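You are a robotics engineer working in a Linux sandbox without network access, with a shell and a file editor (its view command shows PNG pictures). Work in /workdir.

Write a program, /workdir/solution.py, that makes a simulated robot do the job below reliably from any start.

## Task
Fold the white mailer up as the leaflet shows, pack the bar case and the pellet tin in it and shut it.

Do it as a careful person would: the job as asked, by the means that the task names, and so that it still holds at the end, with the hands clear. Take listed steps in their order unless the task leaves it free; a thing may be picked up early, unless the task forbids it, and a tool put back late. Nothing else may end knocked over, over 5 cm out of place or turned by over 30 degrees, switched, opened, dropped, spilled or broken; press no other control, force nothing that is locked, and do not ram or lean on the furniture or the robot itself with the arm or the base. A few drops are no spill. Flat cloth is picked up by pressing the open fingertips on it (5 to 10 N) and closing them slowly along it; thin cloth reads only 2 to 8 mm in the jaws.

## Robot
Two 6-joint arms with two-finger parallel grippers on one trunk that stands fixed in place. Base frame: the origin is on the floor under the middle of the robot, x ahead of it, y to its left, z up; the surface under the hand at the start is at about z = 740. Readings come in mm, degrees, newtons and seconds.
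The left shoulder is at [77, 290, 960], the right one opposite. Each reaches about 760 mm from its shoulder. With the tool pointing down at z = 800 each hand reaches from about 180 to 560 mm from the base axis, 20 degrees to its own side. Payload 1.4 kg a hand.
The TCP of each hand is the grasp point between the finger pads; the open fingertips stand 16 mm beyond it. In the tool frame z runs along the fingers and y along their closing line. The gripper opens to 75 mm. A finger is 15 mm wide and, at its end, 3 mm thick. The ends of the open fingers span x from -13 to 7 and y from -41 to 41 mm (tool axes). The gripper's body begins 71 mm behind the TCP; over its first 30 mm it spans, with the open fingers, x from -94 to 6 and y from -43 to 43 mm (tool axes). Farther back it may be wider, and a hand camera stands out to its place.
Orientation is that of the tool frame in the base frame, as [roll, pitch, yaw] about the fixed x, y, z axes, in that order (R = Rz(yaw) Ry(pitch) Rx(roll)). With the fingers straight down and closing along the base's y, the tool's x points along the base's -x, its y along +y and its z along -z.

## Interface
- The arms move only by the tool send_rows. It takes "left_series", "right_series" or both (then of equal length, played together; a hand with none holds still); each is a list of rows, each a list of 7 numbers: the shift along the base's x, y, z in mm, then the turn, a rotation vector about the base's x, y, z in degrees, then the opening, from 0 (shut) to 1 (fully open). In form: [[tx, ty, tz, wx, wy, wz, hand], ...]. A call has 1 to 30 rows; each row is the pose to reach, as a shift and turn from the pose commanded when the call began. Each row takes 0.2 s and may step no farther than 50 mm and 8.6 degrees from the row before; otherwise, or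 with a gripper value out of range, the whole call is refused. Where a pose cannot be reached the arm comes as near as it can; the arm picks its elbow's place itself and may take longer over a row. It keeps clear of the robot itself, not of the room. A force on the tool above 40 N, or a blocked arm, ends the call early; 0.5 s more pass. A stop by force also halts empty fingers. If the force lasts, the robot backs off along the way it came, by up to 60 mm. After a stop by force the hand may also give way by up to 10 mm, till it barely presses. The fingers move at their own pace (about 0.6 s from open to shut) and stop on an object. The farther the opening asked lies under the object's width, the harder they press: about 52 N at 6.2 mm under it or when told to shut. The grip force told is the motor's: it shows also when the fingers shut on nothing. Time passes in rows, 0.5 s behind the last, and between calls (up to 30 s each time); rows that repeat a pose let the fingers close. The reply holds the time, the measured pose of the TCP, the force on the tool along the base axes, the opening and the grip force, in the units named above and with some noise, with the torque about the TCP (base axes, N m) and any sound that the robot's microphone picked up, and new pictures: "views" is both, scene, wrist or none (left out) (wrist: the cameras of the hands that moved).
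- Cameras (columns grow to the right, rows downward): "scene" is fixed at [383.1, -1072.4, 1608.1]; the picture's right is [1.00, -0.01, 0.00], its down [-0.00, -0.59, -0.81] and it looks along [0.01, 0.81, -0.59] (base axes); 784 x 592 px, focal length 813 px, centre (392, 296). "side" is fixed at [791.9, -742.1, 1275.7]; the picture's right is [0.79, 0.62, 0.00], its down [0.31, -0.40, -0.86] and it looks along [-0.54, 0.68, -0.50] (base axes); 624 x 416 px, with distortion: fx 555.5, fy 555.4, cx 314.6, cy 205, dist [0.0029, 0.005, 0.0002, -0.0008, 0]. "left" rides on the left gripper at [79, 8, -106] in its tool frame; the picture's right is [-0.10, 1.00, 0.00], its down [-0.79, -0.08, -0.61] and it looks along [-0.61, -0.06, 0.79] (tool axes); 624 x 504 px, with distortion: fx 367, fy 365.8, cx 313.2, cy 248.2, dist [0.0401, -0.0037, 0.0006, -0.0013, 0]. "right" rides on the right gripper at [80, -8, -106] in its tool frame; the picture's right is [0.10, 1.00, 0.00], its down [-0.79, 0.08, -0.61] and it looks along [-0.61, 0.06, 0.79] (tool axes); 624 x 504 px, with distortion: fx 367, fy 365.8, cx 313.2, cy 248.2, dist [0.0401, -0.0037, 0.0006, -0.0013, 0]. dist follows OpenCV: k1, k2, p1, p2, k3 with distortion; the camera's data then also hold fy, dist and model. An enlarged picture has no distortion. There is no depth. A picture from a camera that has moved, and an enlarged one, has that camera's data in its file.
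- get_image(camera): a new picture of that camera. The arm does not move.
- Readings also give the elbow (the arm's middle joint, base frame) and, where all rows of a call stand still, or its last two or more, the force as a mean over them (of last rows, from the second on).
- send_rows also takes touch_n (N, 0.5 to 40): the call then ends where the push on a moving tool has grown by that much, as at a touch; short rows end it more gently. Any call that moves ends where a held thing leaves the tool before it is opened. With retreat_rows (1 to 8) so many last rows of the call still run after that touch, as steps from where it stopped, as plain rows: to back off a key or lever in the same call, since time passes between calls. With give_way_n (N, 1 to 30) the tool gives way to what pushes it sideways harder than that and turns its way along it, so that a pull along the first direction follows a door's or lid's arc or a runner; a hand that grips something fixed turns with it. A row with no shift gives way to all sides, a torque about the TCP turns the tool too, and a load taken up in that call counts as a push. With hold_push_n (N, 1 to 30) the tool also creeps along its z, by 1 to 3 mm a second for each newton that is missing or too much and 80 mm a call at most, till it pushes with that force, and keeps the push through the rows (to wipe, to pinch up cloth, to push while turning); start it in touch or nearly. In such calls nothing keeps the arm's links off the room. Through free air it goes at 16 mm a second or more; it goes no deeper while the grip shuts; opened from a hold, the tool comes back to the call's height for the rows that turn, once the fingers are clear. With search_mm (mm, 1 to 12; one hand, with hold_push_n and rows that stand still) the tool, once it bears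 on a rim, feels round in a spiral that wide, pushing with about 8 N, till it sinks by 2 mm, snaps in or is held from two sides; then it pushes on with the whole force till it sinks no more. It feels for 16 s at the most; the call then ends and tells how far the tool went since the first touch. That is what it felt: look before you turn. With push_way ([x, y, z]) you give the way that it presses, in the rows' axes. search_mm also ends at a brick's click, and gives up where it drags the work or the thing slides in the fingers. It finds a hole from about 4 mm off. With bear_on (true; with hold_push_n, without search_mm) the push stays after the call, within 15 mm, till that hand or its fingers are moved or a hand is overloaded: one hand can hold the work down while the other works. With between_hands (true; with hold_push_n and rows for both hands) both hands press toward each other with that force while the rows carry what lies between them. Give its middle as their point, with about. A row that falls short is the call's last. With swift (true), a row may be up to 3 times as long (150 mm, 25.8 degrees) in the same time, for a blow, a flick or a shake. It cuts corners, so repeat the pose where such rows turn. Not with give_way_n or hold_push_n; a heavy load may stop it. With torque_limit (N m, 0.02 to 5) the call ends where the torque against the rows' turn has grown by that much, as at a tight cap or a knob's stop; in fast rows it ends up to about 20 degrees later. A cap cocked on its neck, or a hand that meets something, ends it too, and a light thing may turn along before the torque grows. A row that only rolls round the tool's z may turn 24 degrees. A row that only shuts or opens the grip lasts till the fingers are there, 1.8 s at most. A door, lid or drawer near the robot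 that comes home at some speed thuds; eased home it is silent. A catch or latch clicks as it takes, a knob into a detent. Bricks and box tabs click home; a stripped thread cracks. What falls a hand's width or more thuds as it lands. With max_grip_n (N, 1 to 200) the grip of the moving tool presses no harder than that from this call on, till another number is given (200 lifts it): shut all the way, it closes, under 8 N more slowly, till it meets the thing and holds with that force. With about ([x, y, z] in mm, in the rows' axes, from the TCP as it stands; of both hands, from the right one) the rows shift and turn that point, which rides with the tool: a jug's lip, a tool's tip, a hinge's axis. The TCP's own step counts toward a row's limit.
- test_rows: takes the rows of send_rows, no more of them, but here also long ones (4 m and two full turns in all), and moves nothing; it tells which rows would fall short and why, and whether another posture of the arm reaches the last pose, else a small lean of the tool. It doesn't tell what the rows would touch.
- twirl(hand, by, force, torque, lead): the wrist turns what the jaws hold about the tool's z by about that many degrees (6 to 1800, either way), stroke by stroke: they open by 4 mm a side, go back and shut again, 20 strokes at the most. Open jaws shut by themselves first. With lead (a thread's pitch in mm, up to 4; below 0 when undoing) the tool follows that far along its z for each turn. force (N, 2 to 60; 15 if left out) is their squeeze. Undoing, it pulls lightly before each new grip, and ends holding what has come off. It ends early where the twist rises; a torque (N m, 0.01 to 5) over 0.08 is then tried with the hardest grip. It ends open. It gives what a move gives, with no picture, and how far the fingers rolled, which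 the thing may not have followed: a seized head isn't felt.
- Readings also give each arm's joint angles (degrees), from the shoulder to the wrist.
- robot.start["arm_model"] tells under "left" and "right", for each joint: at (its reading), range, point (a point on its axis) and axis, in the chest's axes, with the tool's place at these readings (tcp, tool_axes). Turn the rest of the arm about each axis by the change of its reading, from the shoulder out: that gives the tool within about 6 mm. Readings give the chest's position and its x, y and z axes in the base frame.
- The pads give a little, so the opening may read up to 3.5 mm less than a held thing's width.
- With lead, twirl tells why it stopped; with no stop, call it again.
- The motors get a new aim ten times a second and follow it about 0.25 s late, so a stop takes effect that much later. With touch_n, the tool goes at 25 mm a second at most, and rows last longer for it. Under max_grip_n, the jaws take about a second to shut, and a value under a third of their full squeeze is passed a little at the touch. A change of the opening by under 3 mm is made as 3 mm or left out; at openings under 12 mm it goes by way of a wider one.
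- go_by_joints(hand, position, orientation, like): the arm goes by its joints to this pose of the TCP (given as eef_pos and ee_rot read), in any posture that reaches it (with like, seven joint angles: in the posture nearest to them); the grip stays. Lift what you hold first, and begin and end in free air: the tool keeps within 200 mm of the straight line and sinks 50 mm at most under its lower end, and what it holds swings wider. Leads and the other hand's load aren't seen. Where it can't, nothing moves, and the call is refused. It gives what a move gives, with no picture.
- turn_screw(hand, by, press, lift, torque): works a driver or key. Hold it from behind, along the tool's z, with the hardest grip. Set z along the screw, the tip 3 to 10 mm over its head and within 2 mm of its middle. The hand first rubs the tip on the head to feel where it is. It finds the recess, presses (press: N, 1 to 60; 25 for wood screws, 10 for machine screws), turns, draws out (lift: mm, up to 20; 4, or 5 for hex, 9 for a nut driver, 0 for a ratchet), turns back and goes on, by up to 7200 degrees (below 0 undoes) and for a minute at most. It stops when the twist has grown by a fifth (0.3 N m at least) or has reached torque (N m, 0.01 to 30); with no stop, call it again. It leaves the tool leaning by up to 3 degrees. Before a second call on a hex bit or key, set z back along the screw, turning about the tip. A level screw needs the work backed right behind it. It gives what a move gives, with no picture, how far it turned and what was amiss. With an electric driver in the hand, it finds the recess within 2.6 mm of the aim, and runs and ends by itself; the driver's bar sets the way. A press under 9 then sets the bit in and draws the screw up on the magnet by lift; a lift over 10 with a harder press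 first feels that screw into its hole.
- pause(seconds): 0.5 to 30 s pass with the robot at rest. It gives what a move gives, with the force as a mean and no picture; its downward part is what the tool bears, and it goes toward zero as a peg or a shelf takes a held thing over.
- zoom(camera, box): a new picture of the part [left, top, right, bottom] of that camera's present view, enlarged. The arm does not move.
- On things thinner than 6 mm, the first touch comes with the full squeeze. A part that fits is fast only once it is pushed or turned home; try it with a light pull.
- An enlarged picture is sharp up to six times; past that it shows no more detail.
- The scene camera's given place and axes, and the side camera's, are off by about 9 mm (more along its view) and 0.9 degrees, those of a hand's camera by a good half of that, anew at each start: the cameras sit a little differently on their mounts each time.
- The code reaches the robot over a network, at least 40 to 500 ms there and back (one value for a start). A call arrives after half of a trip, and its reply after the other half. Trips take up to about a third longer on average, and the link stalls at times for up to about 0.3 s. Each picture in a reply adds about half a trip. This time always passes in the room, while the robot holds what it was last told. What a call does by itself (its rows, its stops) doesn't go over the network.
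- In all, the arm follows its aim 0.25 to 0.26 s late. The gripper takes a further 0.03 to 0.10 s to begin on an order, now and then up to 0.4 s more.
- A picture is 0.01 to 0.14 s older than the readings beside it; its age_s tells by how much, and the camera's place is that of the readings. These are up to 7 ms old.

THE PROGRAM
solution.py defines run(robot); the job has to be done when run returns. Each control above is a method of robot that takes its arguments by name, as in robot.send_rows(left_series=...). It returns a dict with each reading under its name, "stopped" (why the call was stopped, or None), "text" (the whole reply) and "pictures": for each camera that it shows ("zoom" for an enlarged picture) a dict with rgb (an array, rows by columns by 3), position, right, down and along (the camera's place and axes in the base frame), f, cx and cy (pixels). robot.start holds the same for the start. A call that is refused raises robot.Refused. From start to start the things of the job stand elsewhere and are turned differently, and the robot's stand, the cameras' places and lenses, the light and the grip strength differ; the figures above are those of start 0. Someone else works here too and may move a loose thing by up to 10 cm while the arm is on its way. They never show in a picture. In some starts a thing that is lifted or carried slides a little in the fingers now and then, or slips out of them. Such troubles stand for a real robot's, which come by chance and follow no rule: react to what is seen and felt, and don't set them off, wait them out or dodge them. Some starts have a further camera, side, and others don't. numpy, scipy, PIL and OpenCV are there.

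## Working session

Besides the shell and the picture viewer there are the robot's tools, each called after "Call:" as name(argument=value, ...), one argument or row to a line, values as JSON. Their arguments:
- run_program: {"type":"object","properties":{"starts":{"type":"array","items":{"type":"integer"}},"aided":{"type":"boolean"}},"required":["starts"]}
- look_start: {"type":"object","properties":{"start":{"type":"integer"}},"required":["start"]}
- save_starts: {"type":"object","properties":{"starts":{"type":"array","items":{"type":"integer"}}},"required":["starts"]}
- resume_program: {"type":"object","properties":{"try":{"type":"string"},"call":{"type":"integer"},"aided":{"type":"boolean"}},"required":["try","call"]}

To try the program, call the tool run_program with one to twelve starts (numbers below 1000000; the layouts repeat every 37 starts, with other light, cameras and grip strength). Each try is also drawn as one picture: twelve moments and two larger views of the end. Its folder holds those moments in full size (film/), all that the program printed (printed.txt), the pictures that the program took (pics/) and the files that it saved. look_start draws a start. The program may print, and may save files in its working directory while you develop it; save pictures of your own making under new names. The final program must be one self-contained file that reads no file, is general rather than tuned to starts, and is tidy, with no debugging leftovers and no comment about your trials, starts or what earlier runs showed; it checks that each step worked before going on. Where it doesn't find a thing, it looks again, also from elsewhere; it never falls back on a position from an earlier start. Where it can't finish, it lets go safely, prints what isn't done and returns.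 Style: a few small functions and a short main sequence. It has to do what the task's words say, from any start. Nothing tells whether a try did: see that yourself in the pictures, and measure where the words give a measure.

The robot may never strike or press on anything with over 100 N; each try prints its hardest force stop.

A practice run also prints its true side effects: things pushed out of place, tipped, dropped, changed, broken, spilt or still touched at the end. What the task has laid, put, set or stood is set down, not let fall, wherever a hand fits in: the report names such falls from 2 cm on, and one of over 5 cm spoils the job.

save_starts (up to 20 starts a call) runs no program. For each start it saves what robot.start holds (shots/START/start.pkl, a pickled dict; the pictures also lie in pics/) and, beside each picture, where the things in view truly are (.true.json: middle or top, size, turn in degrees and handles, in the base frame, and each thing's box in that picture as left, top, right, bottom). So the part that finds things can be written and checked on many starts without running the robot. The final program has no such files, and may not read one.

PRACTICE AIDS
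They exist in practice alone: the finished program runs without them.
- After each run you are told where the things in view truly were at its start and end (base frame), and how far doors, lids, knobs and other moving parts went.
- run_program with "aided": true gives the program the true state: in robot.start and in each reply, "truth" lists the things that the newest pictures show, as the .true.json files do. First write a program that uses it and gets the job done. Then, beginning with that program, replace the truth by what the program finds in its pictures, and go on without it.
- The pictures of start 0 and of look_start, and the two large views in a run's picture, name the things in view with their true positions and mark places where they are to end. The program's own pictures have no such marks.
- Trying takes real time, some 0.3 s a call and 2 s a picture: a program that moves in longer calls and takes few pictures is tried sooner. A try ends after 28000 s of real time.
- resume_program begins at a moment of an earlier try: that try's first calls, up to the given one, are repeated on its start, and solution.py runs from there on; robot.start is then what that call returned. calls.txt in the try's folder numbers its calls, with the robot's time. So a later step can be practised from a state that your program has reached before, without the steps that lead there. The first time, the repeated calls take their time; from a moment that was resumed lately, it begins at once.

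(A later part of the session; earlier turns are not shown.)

```bash
cd /workdir/dev; ls -la; wc -l *.py; cat mk.sh; cat core.py
```

```text
total 176
drwxr-xr-x 3 agent agent  4096 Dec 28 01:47 .
drwxr-xr-x 8 agent agent  4096 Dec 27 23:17 ..
-rw-r--r-- 1 agent agent  4395 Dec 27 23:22 base.py
-rw-r--r-- 1 agent agent  9533 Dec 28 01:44 core.py
-rw-r--r-- 1 agent agent  1251 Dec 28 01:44 debug.py
-rw-r--r-- 1 agent agent  2352 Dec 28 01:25 errfit.py
-rw-r--r-- 1 agent agent  4240 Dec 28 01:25 flat.py
-rw-r--r-- 1 agent agent  1348 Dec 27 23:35 kin.py
-rw-r--r-- 1 agent agent   789 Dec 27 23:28 logrobot.py
-rwxr-xr-x 1 agent agent   105 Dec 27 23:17 mk.sh
-rw-r--r-- 1 agent agent  5414 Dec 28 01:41 model.py
-rw-r--r-- 1 agent agent   479 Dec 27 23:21 mont.py
-rw-r--r-- 1 agent agent 10172 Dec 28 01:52 moves.py
drwxr-xr-x 2 agent agent  4096 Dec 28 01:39 old
-rw-r--r-- 1 agent agent  1842 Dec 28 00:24 rect.py
-rw-r--r-- 1 agent agent 12708 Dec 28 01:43 see.py
-rw-r--r-- 1 agent agent 19055 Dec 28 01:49 sim.py
-rw-r--r-- 1 agent agent  6413 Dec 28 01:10 steps.py
-rw-r--r-- 1 agent agent   607 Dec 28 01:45 t1.py
-rw-r--r-- 1 agent agent   474 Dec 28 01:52 t2.py
-rw-r--r-- 1 agent agent   197 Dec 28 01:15 t3.py
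-rw-r--r-- 1 agent agent   741 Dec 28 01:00 t4.py
-rw-r--r-- 1 agent agent  1619 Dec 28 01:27 tips.py
-rw-r--r-- 1 agent agent   922 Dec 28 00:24 top.py
-rw-r--r-- 1 agent agent  1572 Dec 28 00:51 truthsee.py
-rw-r--r-- 1 agent agent   889 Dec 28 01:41 v1.py
-rw-r--r-- 1 agent agent  2162 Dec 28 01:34 v2.py
-rw-r--r-- 1 agent agent    97 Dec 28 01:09 x1.py
-rw-r--r-- 1 agent agent  1920 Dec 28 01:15 x2.py
   81 base.py
  221 core.py
   34 debug.py
   36 errfit.py
   57 flat.py
   27 kin.py
   22 logrobot.py
  109 model.py
   10 mont.py
  229 moves.py
   24 rect.py
  205 see.py
  225 sim.py
  141 steps.py
    7 t1.py
    7 t2.py
    5 t3.py
   18 t4.py
   23 tips.py
   16 top.py
   49 truthsee.py
   12 v1.py
   30 v2.py
    7 x1.py
   35 x2.py
 1630 total
#!/bin/bash
cd /workdir/dev; cat "$@" > /workdir/solution.py; python3 -m py_compile /workdir/solution.py
"""Folds a roll-end mailer from its flat blank, packs the bar case and the pellet tin, and shuts it."""
from collections import namedtuple
from copy import deepcopy

import cv2
import numpy as np
from scipy.spatial.transform import Rotation

TABLE = 740.0
UP, NONE = np.array([0.0, 0.0, 1.0]), np.zeros(3)
COMPLIANCE = np.array([0.8, 0.77, 0.75, 5.2, 6.0, 6.0])  # of the joints, degrees per N m
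JOINTS = [0, 1, 3, 4, 5, 6]  # the readings list one more joint, which is fixed


class Failed(Exception):
    """A step of the job could not be done."""


# ---------------------------------------------------------------- geometry

def vec(*values):
    return np.array(values, float)


def unit(v):
    return np.asarray(v, float) / np.linalg.norm(v)


def cos(degrees):
    return np.cos(np.radians(degrees))


def sin(degrees):
    return np.sin(np.radians(degrees))


def turn(axis, degrees):
    x, y, z = unit(axis)
    k = np.array([[0, -z, y], [z, 0, -x], [-y, x, 0]])
    return np.eye(3) + sin(degrees) * k + (1 - cos(degrees)) * k @ k


def rotvec(matrix):
    return np.degrees(Rotation.from_matrix(matrix).as_rotvec())


def from_rotvec(degrees):
    return Rotation.from_rotvec(np.radians(degrees)).as_matrix()


def heading(degrees):
    return vec(cos(degrees), sin(degrees), 0)


def tool(camera, lean=None, tilt=0):
    """Fingers down with the camera on the given side, then the wrist leant over by tilt toward lean."""
    x = unit(camera)
    upright = np.column_stack([x, np.cross(-UP, x), -UP])
    return turn(np.cross(UP, lean), tilt) @ upright if tilt else upright


# ---------------------------------------------------------------- arms

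# The end of a finger (+1 or -1 along the tool's y; 0 is midway between them) at point, pushing with force.
Aim = namedtuple('Aim', 'point axes width force finger torque', defaults=(0.0, NONE, 0, NONE))


def fingertip(width, finger):
    return vec(0, finger * (width / 2 + 1), 16)


class Arm:
    def __init__(self, name, start):
        model, chest = start['arm_model'][name], vec(*start['chest position'])
        self.name = name
        self.side = 1 if name == 'left' else -1
        self.zero, self.limits = np.array(model['at'])[JOINTS], np.array(model['range'])[JOINTS]
        self.pivots = np.array(model['point'])[JOINTS] + chest
        self.axes = np.array(model['axis'])[JOINTS]
        self.tcp, self.tool_axes = model['tcp'] + chest, np.array(model['tool_axes']).T
        self.offsets = np.zeros(6)  # true joint angles less their readings
        self.read(start)
        self.command = self.reading
        self.aim = Aim(self.tip(), *self.reading[1:])

    def read(self, reply):
        rotation = Rotation.from_euler('xyz', reply[self.name + '_ee_rot'], degrees=True).as_matrix()
        self.width = reply[self.name + '_gripper_width']
        self.reading = (vec(*reply[self.name + '_eef_pos']), rotation, self.width)
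        self.joints = np.array(reply[self.name + '_joint angles'])[JOINTS]
        self.force = -vec(*reply.get(self.name + '_mean force', reply[self.name + '_ft_force']))

    def tip(self, finger=0):
        position, rotation, _ = self.forward(self.joints + self.offsets)
        return position + rotation @ fingertip(self.width, finger)

    def forward(self, joints):
        """The TCP, the tool's axes and the Jacobian (mm and radians) at these joint angles."""
        rotation, shift, pivots, axes = np.eye(3), np.zeros(3), [], []
        for pivot, axis, angle in zip(self.pivots, self.axes, joints - self.zero):
            pivots.append(rotation @ pivot + shift)
            axes.append(rotation @ axis)
            rotation = rotation @ turn(axis, angle)
            shift = pivots[-1] - rotation @ pivot
        position = rotation @ self.tcp + shift
        jacobian = np.vstack([np.cross(axes, position - pivots).T, np.transpose(axes)])
        return position, rotation @ self.tool_axes, jacobian

    def solve(self, position, rotation):
        """Joint angles, wrist up, that come nearest to this pose, and by how many mm they miss it."""
        reach = position - self.pivots[0]
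        joints = vec(-self.side * np.degrees(np.arctan2(reach[1], reach[0])), 35, 105, 50, 90, 0)
        scale = vec(1, 1, 1, 200, 200, 200)
        for _ in range(60):
            at, axes, jacobian = self.forward(joints)
            error = np.r_[position - at, np.radians(rotvec(rotation @ axes.T))] * scale
            if np.linalg.norm(error) < 0.02:
                break
            jacobian = jacobian * scale[:, None]
            step = np.degrees(np.linalg.solve(jacobian.T @ jacobian + 4 * np.eye(6), jacobian.T @ error))
            joints = np.clip(joints + step * min(1, 30 / abs(step).max()), *self.limits.T)
        return joints, np.linalg.norm(error)

    def reaches(self, aim):
        """Whether the arm gets to this aim with something to spare, its camera clear of the table and the robot's platform."""
        position = aim.point - aim.axes @ fingertip(aim.width, aim.finger)
        joints, miss = self.solve(position + 12 * unit(position - self.pivots[1]), aim.axes)
        x, _, z = position + aim.axes @ vec(102, 8 * self.side, -108)
        return miss < 0.5 and (abs(joints[:, None] - self.limits) > 5).all() and z > TABLE + 25 and (x > 150 or z > 930)

    def posture(self, aim):
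        """Joint angles to command for this aim: the soft joints must be led past it to give its force."""
        offset = aim.axes @ fingertip(aim.width, aim.finger)
        joints, miss = self.solve(aim.point - offset, aim.axes)
        if miss > 5:
            raise Failed(f'the {self.name} hand cannot reach {np.round(aim.point)}')
        torque = self.forward(joints)[2].T @ np.r_[aim.force, np.cross(offset, aim.force) + aim.torque] / 1000
        return joints - self.offsets + torque * COMPLIANCE

    def pose(self, aim):
        return (*self.forward(self.posture(aim))[:2], aim.width)


def pose_gap(a, b):
    return np.linalg.norm(b[0] - a[0]), np.linalg.norm(rotvec(b[1] @ a[1].T)), abs(b[2] - a[2])


def between(a, b, share):
    rotation = from_rotvec(share * rotvec(b[1] @ a[1].T)) @ a[1]
    return a[0] + share * (b[0] - a[0]), rotation, a[2] + share * (b[2] - a[2])


class Rig:
    """Both arms, moved through lists of aims."""

    def __init__(self, robot):
        self.robot = robot
        self.arms = self.left, self.right = Arm('left', robot.start), Arm('right', robot.start)
        self.belief = Belief()

    @property
    def box(self):
        return Mailer(self.belief.values)

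    def note(self, reply):
        self.left.read(reply)
        self.right.read(reply)
        return reply

    def play(self, poses, hold=0, **options):
        """Sends each arm its list of poses, one a row."""
        count = max(map(len, poses.values())) + hold
        poses = {arm: rows + rows[-1:] * (count - len(rows)) for arm, rows in poses.items()}
        for first in range(0, count, 30):
            series = {arm.name + '_series': [
                [*map(float, p - arm.command[0]), *map(float, rotvec(r @ arm.command[1].T)), float(w / 75)]
                for p, r, w in rows[first:first + 30]] for arm, rows in poses.items()}
            reply = self.note(self.robot.send_rows(**series, **options))
            for arm, rows in poses.items():
                arm.command = rows[first:first + 30][-1]
                if reply['stopped']:
                    arm.command = (*arm.reading[:2], arm.command[2])
            if reply['stopped']:
                raise Failed('a move was stopped: ' + str(reply['stopped']))

    def together(self, aims, step=30, **options):
        """Takes each arm along straight lines through its aims, in steps of at most this many mm."""
        rows = {arm: [arm.command] for arm in aims}
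        for stage in zip(*aims.values()):
            legs = {arm: (rows[arm][-1], arm.pose(aim)) for arm, aim in zip(aims, stage)}
            count = max(1, *(int(np.ceil(np.divide(pose_gap(*leg), (step, 8, 25)).max())) for leg in legs.values()))
            for (arm, leg), aim in zip(legs.items(), stage):
                rows[arm] += [between(*leg, (i + 1) / count) for i in range(count)]
                arm.aim = aim
        self.play({arm: poses[1:] for arm, poses in rows.items()}, **options)

    def move(self, arm, *aims, **options):
        self.together({arm: aims}, **options)

    def swing_rows(self, arm, aim):
        """Rows through free air that turn every joint evenly, so that none meets its limit on the way."""
        first, last = arm.solve(*arm.command[:2])[0], arm.posture(aim)
        fine = [(*arm.forward(first + s * (last - first))[:2], aim.width) for s in np.linspace(0, 1, 121)]
        floor = min(fine[0][0][2], fine[-1][0][2])
        fine = [(vec(p[0], p[1], max(p[2], floor)), r, w) for p, r, w in fine]
        rows = [arm.command]
        for pose, following in zip(fine, fine[1:]):
            shift, angle, _ = pose_gap(rows[-1], following)
            if shift > 48 or angle > 8.4:
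                rows.append(pose)
        arm.aim = aim
        return rows[1:] + fine[-1:]

    def swing(self, *pairs):
        """Takes each (arm, aim) through free air, all at once."""
        self.play({arm: self.swing_rows(arm, aim) for arm, aim in pairs}, hold=1)
        for arm, _ in pairs:
            shift, angle, _ = pose_gap(arm.command, arm.reading)
            if shift > 15 or angle > 5:
                print('short', arm.name, shift, angle)
                arm.command = (*arm.reading[:2], arm.command[2])
```

```bash
cd /workdir/dev; cat model.py; cat moves.py
```

```text
# ---------------------------------------------------------------- the mailer

def mirrored(points, x=1, y=1):
    return [(px * x, py * y) for px, py in points]


def both_halves(points, x=1, y=1):
    return points + mirrored(points, x, y)[::-1]


def panel_table():
    """Name: parent, a point of the crease, the way out from it, outline. Flat blank, mm, x to the right, y to the lid."""
    notch = [(11 * cos(a), 11 * sin(a) - 115) for a in (0, 35, 70)]
    tuck = [(57.5 + 25 * cos(a), 250 + 25 * sin(a)) for a in (0, 22, 45, 68, 90)]
    ear = [(95, 57.5), (141, 57.5), (145, 61.5), (145, 97.5), (120, 111.5), (95, 113)]
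    wing = [(86.8, 118.5), (97, 120.5), (110, 127.5), (122, 138.5), (139, 162.5), (139, 195.5), (86.8, 213.5)]
    inner = [(166.1, 51.5), (225, 48.7), (225, 38.5), (228, 37), (228, 20), (225, 18.5)]
    table = {'base': (None, (0, 0), (1, 0), both_halves([(98.2, -54), (98.2, 54)], x=-1)),
             'front wall': ('base', (0, -54), (0, -1), both_halves([(95, -54), (95, -115)] + notch, x=-1)),
             'back wall': ('base', (0, 54), (0, 1), both_halves([(95, 54), (95, 115)], x=-1)),
             'lid': ('back wall', (0, 115), (0, 1), both_halves([(86.8, 115), (86.8, 219.5)], x=-1)),
             'tuck flap': ('lid', (0, 219.5), (0, 1), both_halves([(82.5, 219.5)] + tuck, x=-1))}
    for side, s in ('right', 1), ('left', -1):
        for name, parent, y, outline in (
                ('front ear', 'front wall', -85, mirrored(ear, y=-1)), ('back ear', 'back wall', 85, ear),
                ('lid wing', 'lid', 166, wing), ('outer wall', 'base', 0, both_halves([(98.2, 55.5), (159.3, 55.5)], y=-1)),
                ('wall top', side + ' outer wall', 0, both_halves([(159.3, 52), (166.1, 52)], y=-1)),
                ('inner wall', side + ' wall top', 0, both_halves(inner, y=-1))):
            table[f'{side} {name}'] = (parent, (outline[0][0] * s, y), (s, 0), mirrored(outline, x=s))
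    return table


HALF_CARD = 1.5
PANELS = panel_table()
SLOTS = [mirrored([(89.5, 17), (94, 17), (94, 40), (89.5, 40)], x, y) for x in (1, -1) for y in (1, -1)]
HINGES = list(PANELS)[1:]


def panel_map():
    """The flat blank as a picture of panel numbers, two pixels a mm."""
    numbers = np.full((1200, 1200), 255, np.uint8)
    for number, outline in [*enumerate(panel[3] for panel in PANELS.values()), *((255, slot) for slot in SLOTS)]:
        cv2.fillPoly(numbers, [np.int32(np.round(2 * np.array(outline) + 600))], number)
    return numbers


def panel_at(points):
    columns, rows = np.clip(np.round(2 * points[..., :2] + 600), 0, 1199).astype(int).T
    return PANEL_MAP[rows, columns].T


def edge_points():
    """Points along all edges of the panels: the panel's number, the point, the way out, and whether it is a cut edge."""
    found = []
    outlines = [(number, panel[3], 1) for number, panel in enumerate(PANELS.values())] + [(0, slot, -1) for slot in SLOTS]
    for number, outline, way in outlines:
        corners = np.array([(*corner, 0) for corner in outline])
        way *= np.sign(cv2.contourArea(np.float32(outline), True))
        for a, b in zip(corners, np.roll(corners, -1, 0)):
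            count = max(1, int(np.linalg.norm(b - a) / 4))
            found += [(number, a + (b - a) * (i + 0.5) / count, way * unit(np.cross(b - a, UP))) for i in range(count)]
    numbers, points, outward = map(np.array, zip(*found))
    return numbers, points, outward, panel_at(points + outward) == 255


def lineage(name):
    return [name] + lineage(PANELS[name][0]) if name else []


PANEL_MAP = panel_map()
EDGE_PANEL, EDGE_POINT, EDGE_OUT, EDGE_CUT = edge_points()
MOVES_WITH = np.array([[hinge in lineage(name) for hinge in HINGES] for name in PANELS])


class Mailer:
    """The mailer with its base at x, y and yaw, and its creases folded by these angles."""

    def __init__(self, values):
        self.centre, self.yaw = vec(values[0], values[1], TABLE), values[2]
        self.axes = turn(UP, self.yaw)
        self.x, self.y = self.axes.T[:2]
        self.folds = dict(zip(HINGES, values[3:]))
        self.frames, self.hinges = {'base': (self.axes, self.at(0, 0, HALF_CARD))}, []
        for name, angle in self.folds.items():
            parent, crease, out, _ = PANELS[name]
            axes, shift = self.frames[parent]
            crease, axis = vec(*crease, 0), vec(out[1], -out[0], 0)
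            own = axes @ turn(axis, angle)
            self.frames[name] = own, shift + (axes - own) @ crease
            self.hinges.append((shift + axes @ crease, axes @ axis))

    def at(self, x, y, z=0):
        return self.centre + self.axes @ vec(x, y, z)

    def on(self, panel, x, y, z=0):
        """Where the point x, y of the flat blank has got to, z above the middle of the card."""
        axes, shift = self.frames[panel]
        return shift + axes @ vec(x, y, z)

    def cover(self, eye, points):
        """How far the first panel on each line of sight lies in front of its point (very negative: there is none)."""
        axes, shifts = map(np.array, zip(*self.frames.values()))
        start = np.einsum('kij,ki->kj', axes, eye - shifts)[:, None]
        way = (points - eye) @ axes
        share = -start[..., 2] / (way[..., 2] + 1e-9)
        hit = (panel_at(start + share[..., None] * way) == np.arange(len(axes))[:, None]) & (share > 0)
        return np.where(hit, 1 - share, -9).max(0) * np.linalg.norm(points - eye, axis=1)


# ---------------------------------------------------------------- moves

def shifted(aim, by):
    return aim._replace(point=aim.point + by, force=NONE, torque=NONE)


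def raised(aim, by):
    return shifted(aim, by * UP)


def backed(aim, by):
    return shifted(aim, -by * aim.axes[:, 2])


def level(v):
    return unit(vec(v[0], v[1], 0))


def within_reach(arm, *aims):
    """These aims, with the wrist leant toward the shoulder, or from it, as far as it takes to reach them all."""
    axis = np.cross(UP, arm.pivots[0] - aims[0].point)
    for tilt in sorted(range(-20, 46, 5), key=abs):
        leant = [aim._replace(axes=turn(axis, tilt) @ aim.axes) for aim in aims]
        if all(map(arm.reaches, leant)):
            return leant
    return aims


def press(rig, aims, height=30):
    """Brings each arm down from above and leans it on its aim."""
    rig.together({arm: [raised(aim, height), raised(aim, 15), raised(aim, 1), aim._replace(force=aim.force / 2), aim] for arm, aim in aims.items()})


def lift_off(rig, *arms, by=40):
    rig.together({arm: [raised(arm.aim, 2), raised(arm.aim, by)] for arm in arms})


def watch_aim(rig, arm):
    """High up on the arm's own side of the mailer, with the camera looking across it."""
    box = rig.box
    x, y, _ = np.mean([box.on(name, *np.mean(panel[3], 0)) for name, panel in PANELS.items()], 0)
    own = vec(0, arm.side, 0)
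    return within_reach(arm, Aim(vec(np.clip(x, 300, 430), y + 150 * arm.side, TABLE + 255), tool(own, own, 8), 75))[0]


def look(rig, arm):
    view = View(rig.robot.get_image(camera=arm.name)['pictures'][arm.name], arm)
    rig.belief.begin(view)
    return view


def track(rig, views, expected, doubt, turns=14):
    """Fits the belief to these views, if they show the mailer. It may have slid by doubt, and the creases named in
    expected may have been folded to about these angles."""
    belief = deepcopy(rig.belief)
    folds, guess = [3 + HINGES.index(name) for name in expected], belief.values[belief.BOX]
    guess[folds] = list(expected.values())
    guess[:3] = max((match_mailer(view, guess, np.arange(-turns, turns + 1, 2), 60 + 3 * doubt) for view in views), key=lambda m: m[0])[1]
    if doubt:
        belief.forget(belief.PLACE, guess[:3], (doubt, doubt, doubt / 4))
    belief.forget(folds, guess[folds], 10)
    belief.update(views, guess, (24, 16, 10, 6, 4, 3, 3))
    sought, met = support(views, belief.values).sum(1)
    shown = met > max(50, 0.6 * sought)
    status(rig, f'met {met:.0f}/{sought:.0f}', not shown)
    if shown:
        rig.belief = belief
    for view in views:
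        rig.belief.place_camera(view)
    return shown


def survey(rig, expected={}, doubt=20):
    """Looks at the mailer from both sides."""
    rig.swing(*[(arm, watch_aim(rig, arm)) for arm in rig.arms])
    views = [look(rig, arm) for arm in rig.arms]
    if not (track(rig, views, expected, doubt) or track(rig, views, expected, 40, 90)):
        raise Failed('the mailer was lost from sight')
    return rig.box


def find_blank(rig):
    """Finds the blank, and learns where the hands truly are by looking at it in several postures."""
    scene, flat = View(rig.robot.start['pictures']['scene']), np.r_[400, np.zeros(18)]
    rig.belief.forget(rig.belief.PLACE, match_mailer(scene, flat, np.arange(0, 360, 4), 300)[1], (60, 60, 10))
    for camera, tilt, height in (90, 8, 255), (130, 35, 130), (180, 0, 130), (180, 52, 70):
        x, y, _ = rig.box.at(0, 50)
        rig.swing(*[(arm, *within_reach(arm, Aim(vec(np.clip(x - 30, 300, 420), y + (100 + height / 5) * arm.side, TABLE + height),
                                                 tool(heading(camera * arm.side), vec(0, arm.side, 0), tilt), 75))) for arm in rig.arms])
        for arm in rig.arms:
            track(rig, [look(rig, arm)], {}, 0)
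    survey(rig, doubt=0)
    status(rig, 'calibrated')


def rest_aim(arm):
    return Aim(vec(340, 330 * arm.side, 930), tool(heading(180), vec(0, arm.side, 0), 10), 75)


def find_item(rig, arm, item, place):
    """Looks for the item with the hand's camera: at place, where it was last seen, and then all over the arm's side."""
    spots = [(x, y * arm.side) for y in (330, 150, 480) for x in (400, 580, 280)]
    for x, y, *_ in [place] * (place is not None) + spots:
        home = arm.pivots[0] - (x, y, arm.pivots[0][2])
        rig.swing((arm, Aim(vec(x, y, TABLE + 185) + max(70, np.linalg.norm(home) - 400) * unit(home), tool(home), 75)))
        found = match_item(look(rig, arm), item, (x, y), 170, rig.box)
        if found is not None:
            return found
    raise Failed(f'the {item.name} was not found')


def plan_grasp(arm, item, place):
    """The most upright grasp across the item that the arm can reach, or None."""
    home = level(arm.pivots[0] - place)
    cameras = [heading(place[2] + a) for a in (range(0, 360, 15) if item is TIN else (0, 180))]
    for tilt in 0, 10, -10, 20, -20, 30, -30:
        for camera in sorted(cameras, key=lambda c: -c @ home):
            aim = Aim(vec(place[0], place[1], TABLE + 2 + abs(tilt) / 8), tool(camera, camera, tilt), 75)
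            if arm.reaches(aim) and arm.reaches(backed(aim, 80)):
                return aim


def draw_near(rig, arm, item, place):
    """Hooks a finger over the far edge of the item and draws it toward the shoulder."""
    home = level(arm.pivots[0] - place)
    edge = vec(place[0], place[1], TABLE + 3) - home * (20 + max(item.solid @ turn(UP, place[2]).T @ -home))
    aim = Aim(edge, tool(home, home, 44), 0)
    rig.swing((arm, raised(aim, 50)))
    rig.move(arm, aim, aim._replace(point=edge + 150 * home, force=2 * home - 2 * UP), step=15)
    lift_off(rig, arm, by=60)
    return place + 130 * home


def pick_up(rig, arm, item, place):
    """Grips the item where it lies."""
    for _ in range(6):
        place = find_item(rig, arm, item, place)
        aim = plan_grasp(arm, item, place)
        if aim is None:
            place = draw_near(rig, arm, item, place)
            continue
        rig.swing((arm, backed(aim, 80)))
        closer = match_item(look(rig, arm), item, place, 15, rig.box)
        status(rig, f'{item.name} {place.round()} {closer}')
        if closer is None or abs((closer[2] - place[2] + 90) % 180 - 90) > 8:
            continue
        aim = shifted(aim, (closer - place) * (1, 1, 0))
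        rig.move(arm, backed(aim, 30), backed(aim, 8), aim)
        rig.move(arm, aim._replace(width=0), hold=4, max_grip_n=25)
        if abs(arm.width - item.width + 1) < 5:
            return
        rig.move(arm, aim, raised(aim, 60))
    raise Failed(f'the {item.name} could not be picked up')


def set_down(rig, arm, aim, width=75):
    rig.move(arm, raised(aim, 6), aim._replace(force=-2 * UP), step=15)
    rig.move(arm, aim._replace(width=width), hold=2, max_grip_n=200)


def park(rig, arm, item):
    """Moves the item, just above the table, out to where it is not in the way of the folding; gives its new place."""
    scene = View(rig.robot.get_image(camera='scene')['pictures']['scene'])
    pick_up(rig, arm, item, match_item(scene, item, (430, 300 * arm.side), 330, rig.box))
    grasp, spot = arm.aim, vec(380, 480 * arm.side, arm.aim.point[2])
    here, there = (np.degrees(np.arctan2(*(p - arm.pivots[0])[1::-1])) for p in (grasp.point, spot))
    aim = grasp._replace(point=spot, axes=turn(UP, there - here) @ grasp.axes)
    rig.move(arm, raised(grasp, 13), step=7)
    rig.move(arm, raised(aim, 13), step=25)
    set_down(rig, arm, aim)
    lift_off(rig, arm, by=70)
    rig.swing((arm, watch_aim(rig, arm)))
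    return spot


def skate(arm, points, axes, width=0):
    """Aims that take the fingertips along the table through these points."""
    steps = np.diff(points, axis=0, prepend=points[:1])
    return within_reach(arm, *[Aim(p, axes, width, 3 * s / (np.linalg.norm(s) + 1) - 3.5 * UP) for p, s in zip(points, steps)])


def turn_blank(rig, angle, shift):
    """One hand pins the blank down and the other pushes a side flap round. The pin is set so that it also shifts."""
    box, way = rig.box, np.sign(angle)
    far = 1 if (box.axes @ turn(UP, angle))[0, 0] > 0 else -1
    pusher, holder = rig.arms[::-int(way)]
    pole = np.linalg.lstsq(np.eye(3) - turn(UP, angle), shift, rcond=1e-3)[0]
    pole = box.centre + pole * min(1, 50 / np.linalg.norm(pole))
    arc = [pole + turn(UP, a) @ (box.at(172 * far, -55 * way * far) - pole) for a in np.linspace(0, angle, 9)]
    path = skate(pusher, [box.at(175 * far, -72 * way * far)] + arc, tool(heading(180 - 20 * pusher.side)))
    pin, = within_reach(holder, Aim(pole + 3 * UP, tool(heading(180), vec(0, holder.side, 0), 35), 0, -8 * UP))
    rig.swing((pusher, raised(path[0], 50)), (holder, raised(pin, 50)))
    press(rig, {pusher: path[0], holder: pin})
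    rig.move(pusher, *path[1:], step=15)
    rig.belief.values[:3] = *(pole + turn(UP, angle) @ (box.centre - pole))[:2], box.yaw + angle
    status(rig, 'turned')
    lift_off(rig, pusher, holder, by=60)


def shove_blank(rig, by):
    """Pushes the blank to the left or the right with both fingertips of one hand."""
    box, arm = rig.box, rig.left if by < 0 else rig.right
    out = box.y * np.sign(box.y[1] * arm.side)
    edge = box.centre + out * (279 if out @ box.y > 0 else 119)
    path = skate(arm, [edge + 18 * out, edge, edge - abs(by) * out], tool(out), 70)
    rig.swing((arm, raised(path[0], 50)))
    press(rig, {arm: path[0]})
    rig.move(arm, *path[1:], step=15)
    rig.belief.values[:2] -= abs(by) * out[:2]
    lift_off(rig, arm, by=60)


def line_up(rig):
    """Turns the blank till its lid points to the left or the right, and brings it before the robot."""
    box = rig.box
    yaw = 180 * round(box.yaw / 180)
    place = vec(np.clip(box.centre[0] - 40, 330, 400), -40 * cos(yaw), TABLE)
    for _ in range(6):
        if abs(box.yaw - yaw) > 7:
            turn_blank(rig, yaw - box.yaw, place - box.centre)
        elif abs(box.centre[1] - place[1]) > 60:
            shove_blank(rig, place[1] - box.centre[1])
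        else:
            return
        box = survey(rig)
        status(rig, 'slid')
    raise Failed('the blank could not be lined up')
```

```bash
cd /workdir/dev; cat see.py
```

```text
# ---------------------------------------------------------------- seeing

def sample(image, pixels):
    if pixels.size == 0:
        return pixels[..., 0]
    return cv2.remap(image, np.float32(pixels), None, cv2.INTER_LINEAR)


class View:
    """A picture, sorted into white card, wooden table and black robot, and the camera that took it."""

    def __init__(self, picture, arm=None):
        self.lens, self.arm = picture, arm
        self.eye, self.axes = vec(*picture['position']), np.transpose([picture[k] for k in ('right', 'down', 'along')])
        self.given = self.eye, self.axes
        self.rgb = cv2.GaussianBlur(np.float32(picture['rgb']), (0, 0), 0.8) + 1
        red, blue = self.rgb[..., 0], self.rgb[..., 2]
        self.light = np.log(blue)
        self.card = np.float32((blue > 0.77 * red) & (red > 70))
        self.wood = np.float32((blue < 0.73 * red) & (red > 70))
        self.blue = np.float32((blue > 1.5 * red) & (blue > 45))
        dark = cv2.morphologyEx(np.float32(self.rgb.max(2) < 70), cv2.MORPH_OPEN, np.ones((11, 11)))
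        self.clear = 1 - cv2.dilate(dark, np.ones((7, 7)))

    def project(self, points):
        local = (points - self.eye) @ self.axes
        x, y = (np.clip(local[..., i] / np.maximum(local[..., 2], 1), -1.5, 1.5) for i in (0, 1))
        k1, k2, p1, p2, k3 = np.zeros(5) if self.lens.get('dist') is None else self.lens['dist']
        r = x * x + y * y
        radial = 1 + k1 * r + k2 * r ** 2 + k3 * r ** 3
        x, y = x * radial + 2 * p1 * x * y + p2 * (r + 2 * x * x), y * radial + p1 * (r + 2 * y * y) + 2 * p2 * x * y
        return np.stack([self.lens['f'] * x + self.lens['cx'], self.lens.get('fy', self.lens['f']) * y + self.lens['cy']], -1)

    def gradient(self, points, directions):
        """How many pixels each point moves along its direction in the picture for a mm along x, y and z."""
        return np.column_stack([((self.project(points + e) - self.project(points - e)) * directions).sum(1) / 2 for e in np.eye(3)])

    def from_above(self, image, centre, cells, cell, height=0):
        """The image laid on a level square grid round centre; rows go along y and columns along x."""
        x, y = np.meshgrid(*[np.arange(-cells, cells + 1.0) * cell] * 2)
        return sample(image, self.project(np.dstack([x + centre[0], y + centre[1], 0 * x + TABLE + height])))

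    def edges(self, box):
        """Points of the mailer where bright card should give way to something darker, with their pixels and ways out."""
        axes, shifts = (np.array(part)[EDGE_PANEL] for part in zip(*box.frames.values()))
        points, out = shifts + np.einsum('nij,nj->ni', axes, EDGE_POINT), np.einsum('nij,nj->ni', axes, EDGE_OUT)
        distance = np.linalg.norm(self.eye - points, axis=1)
        sight = (self.eye - points) / distance[:, None]
        facing = (axes[..., 2] * sight).sum(1)
        points += HALF_CARD * np.sign(facing)[:, None] * axes[..., 2]
        pixels = self.project(points)
        normals = (self.project(points + np.cross(out, axes[..., 2])) - pixels) @ [[0, 1], [-1, 0]]
        normals *= np.sign(((self.project(points + out) - pixels) * normals).sum(1))[:, None]
        normals /= np.linalg.norm(normals, axis=1)[:, None] + 1e-9
        across = out * abs(facing)[:, None] - axes[..., 2] * (np.sign(facing) * (out * sight).sum(1))[:, None]
        dark_edge = EDGE_CUT & (2 * HALF_CARD * (out * sight).sum(1) * self.lens['f'] / distance > 1.5)
        use = (abs(facing) > 0.2) & (sample(self.clear, pixels[None])[0] > 0.99) & (box.cover(self.eye, points - out) < 0)
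        use &= dark_edge | (box.cover(self.eye, points + 5 * across) < -999)
        return EDGE_PANEL[use], points[use], pixels[use], normals[use]

    def nearest_edges(self, pixels, normals, reach):
        """For each pixel, how far along its normal the card ends, and whether it does end within reach."""
        steps = np.arange(-reach - 0.5, reach + 0.6, 0.5)
        line = lambda image, by: sample(image, pixels[:, None] + (steps + by)[:, None] * normals[:, None])
        drop = line(self.light, -1) - line(self.light, 1)
        score = np.minimum(drop, 0.5 + drop / 9) * line(self.card, -2) * line(self.clear, 3) * np.exp(-0.5 * (steps / reach) ** 2)
        rows, best = np.arange(len(pixels)), score[:, 1:-1].argmax(1) + 1
        before, peak, after = (drop[rows, best + i] for i in (-1, 0, 1))
        return steps[best] + 0.25 * np.clip((after - before) / (2 * peak - before - after + 1e-6), -2, 2), score[rows, best] > 0.1

    def fingertips(self, guesses):
        """The pixels of the ends of the dark fingers, which point up in a hand's picture."""
        found = []
        for column, row in guesses.astype(int) - 36:
            window = cv2.resize(self.rgb[row:row + 84, column:column + 72, 0], None, fx=4, fy=4, interpolation=cv2.INTER_CUBIC)
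            count, parts = cv2.connectedComponents(np.uint8(window < np.percentile(window, (5, 70)).mean()))
            rows, columns = np.nonzero(parts == 1 + np.bincount(parts[-1], minlength=count + 1)[1:].argmax())
            if len(rows) == 0 or rows.min() == 0:
                return np.full((2, 2), np.nan)
            found.append((column + columns[rows < rows.min() + 14].mean() / 4 - 0.4, row + rows.min() / 4 - 0.4))
        return np.array(found)


def match_shape(view, evidence, centre, height, solids, yaws, reach, cell):
    """Slides and turns a shape, given as convex solids about centre, over a view of the level at this height.
    Gives the x, y and yaw where the evidence is for it inside and against it just outside, and how well it fits."""
    origin, best = vec(centre[0], centre[1], TABLE), (-np.inf, None)
    cells, slack = int(max(np.linalg.norm(solid, axis=1).max() for solid in solids) * 1.2 / cell) + 8, int(reach / cell)
    evidence = view.from_above(evidence, centre, cells + slack, cell, height)
    for yaw in yaws:
        shape, band = np.zeros((2 * cells + 1,) * 2, np.float32), np.ones((11, 11))
        for solid in solids:
            rays = origin + solid @ turn(UP, yaw).T - view.eye
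            shadow = view.eye - origin + rays * (TABLE + height - view.eye[2]) / np.minimum(rays[:, 2:], -10)
            cv2.fillConvexPoly(shape, cv2.convexHull(np.int32(16 * (shadow[:, :2] / cell + cells))), 1, shift=4)
        shape = 2 * shape - cv2.dilate(shape, band) - 0.7 * cv2.erode(shape, band)
        _, score, _, found = cv2.minMaxLoc(cv2.matchTemplate(evidence, shape, cv2.TM_CCORR) / abs(shape).sum())
        if score > best[0]:
            best = score, np.r_[origin[:2] + (np.array(found) - slack) * cell, yaw]
    return best


def match_mailer(view, values, turns, reach):
    box = Mailer(np.r_[0, 0, 0, values[3:]])
    panels = [np.array([box.on(name, *corner) - box.centre for corner in panel[3]]) for name, panel in PANELS.items()]
    return match_shape(view, view.card - view.wood, values, 0, panels, values[2] + turns, reach, 4)


class Belief:
    """What the hands' pictures have shown so far. A Kalman filter over the mailer's place and folds and, for each arm,
    its joint offsets, the error in its camera's mount and the camera's wobble in the present picture."""

    PLACE, BOX = np.arange(3), np.arange(3 + len(HINGES))
    ARM = {'left': len(BOX) + np.arange(18).reshape(3, 6), 'right': len(BOX) + np.arange(18, 36).reshape(3, 6)}

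    def __init__(self):
        arm = np.repeat([1.2, 2.5, 4, 0.5, 1, 1], 3)
        self.spread = np.diag(np.r_[np.full(len(self.BOX), 0.1), arm, arm] ** 2)
        self.values = np.zeros(len(self.spread))

    def forget(self, indices, values, doubt):
        self.values[indices] = values
        self.spread[indices], self.spread[:, indices] = 0, 0
        self.spread[indices, indices] = np.square(doubt)

    def place_camera(self, view):
        """Puts the camera of a hand's view where it is believed to be; gives the hand's TCP, axes and Jacobian."""
        arm, (eye, camera) = view.arm, view.given
        arm.offsets, mount, wobble = self.values[self.ARM[arm.name]]
        read_at, read_axes, _ = arm.forward(arm.joints)
        at, axes, jacobian = arm.forward(arm.joints + arm.offsets)
        view.axes = axes @ read_axes.T @ camera @ from_rotvec((mount + wobble)[3:])
        view.eye = at + axes @ read_axes.T @ (eye + camera @ (mount + wobble)[:3] - read_at)
        return at, axes, jacobian

    def slopes(self, view, points, directions, panels=None):
        """How each point's pixel moves along its direction with each value. Points without panels ride with the hand."""
        joints, mount, wobble = self.ARM[view.arm.name]
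        gradients, slopes = view.gradient(points, directions), np.zeros((len(points), len(self.values)))
        about = lambda pivot: np.radians(np.cross(points - pivot, gradients))
        slopes[:, mount] = -np.hstack([gradients @ view.axes, about(view.eye) @ view.axes])
        if panels is not None:
            (tcp, _, jacobian), box = self.place_camera(view), Mailer(self.values)
            folds = np.column_stack([about(pivot) @ axis for pivot, axis in box.hinges]) * MOVES_WITH[panels]
            slopes[:, self.BOX] = np.hstack([gradients[:, :2], about(box.centre)[:, 2:], folds])
            slopes[:, joints] = -np.radians(gradients) @ jacobian[:3] - about(tcp) @ jacobian[3:]
            slopes[:, wobble] = slopes[:, mount]
        return slopes

    def begin(self, view):
        """Takes up a new view, and learns how the camera sits on the hand from the ends of the open fingers."""
        self.forget(self.ARM[view.arm.name][2], 0, np.repeat([0.5, 0.12], 3))
        tcp, axes, _ = self.place_camera(view)
        tips = np.array([tcp + axes @ vec(7, way * (view.arm.width / 2 + 2), 16) for way in (-1, 1)])
        misses = view.fingertips(view.project(tips)) - view.project(tips)
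        if abs(misses[0] - misses[1]).max() < 20 and np.linalg.norm(misses) < 4 + 30 * self.spread[(self.ARM[view.arm.name][1, 2],) * 2] ** 0.5:
            slopes = self.slopes(view, np.repeat(tips, 2, 0), np.tile(np.eye(2), (2, 1))) / 1.5
            self.spread = np.linalg.inv(np.linalg.inv(self.spread) + slopes.T @ slopes)
            self.values += self.spread @ slopes.T @ misses.ravel() / 1.5
        self.place_camera(view)

    def update(self, views, guess, reaches):
        """Fits all values to the edges in these views, from this guess at the mailer's, looking ever less far for them."""
        prior, certainty = self.values.copy(), np.linalg.inv(self.spread)
        self.values[self.BOX] = guess
        for reach in reaches:
            information, pull, scale = certainty.copy(), certainty @ (prior - self.values), max(1.5, reach / 2)
            for view in views:
                self.place_camera(view)
                panels, points, pixels, normals = view.edges(Mailer(self.values))
                misses, found = view.nearest_edges(pixels, normals, reach)
                weights = found / (1 + (misses / scale) ** 2) ** 2 / (1.5 * scale) ** 2
                slopes = self.slopes(view, points, normals, panels)
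                information += slopes.T * weights @ slopes
                pull += slopes.T @ (weights * misses)
            self.values += np.linalg.solve(information, pull)
        self.spread = np.linalg.inv(information)
        for view in views:
            self.place_camera(view)


def support(views, values, reach=2):
    """For each panel, how many edge points the views should show and how many of them they do show."""
    box, counts = Mailer(values), np.zeros((2, len(PANELS)))
    for view in views:
        panels, _, pixels, normals = view.edges(box)
        counts += [np.bincount(panels, weights, len(PANELS)) for weights in (None, view.nearest_edges(pixels, normals, reach)[1])]
    return counts


Item = namedtuple('Item', 'name width solid turns colour')
CASE = Item('bar case', 43, np.array([(x, y, z) for x in (-63, 63) for y in (-21.5, 21.5) for z in (0, 17)]), np.arange(-90, 90, 3), 'blue')
TIN = Item('pellet tin', 52, np.array([26 * heading(a) + 17 * UP for a in range(0, 360, 10)]), np.zeros(1), 'card')


def match_item(view, item, centre, reach, box):
    """The x, y and yaw at which a view shows the item, or None. The mailer is blotted out."""
    evidence = getattr(view, item.colour) - view.wood
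    for name, panel in PANELS.items():
        cv2.fillPoly(evidence, [np.int32(view.project(np.array([box.on(name, *corner) for corner in panel[3]])))], 0)
    score, place = match_shape(view, evidence, centre, 17, [item.solid], item.turns, reach, 3)
    if score > (0.45 if item is CASE else 0.6):
        return match_shape(view, evidence, place, 17, [item.solid], place[2] + item.turns[::6] / 20, 8, 1)[1]
```

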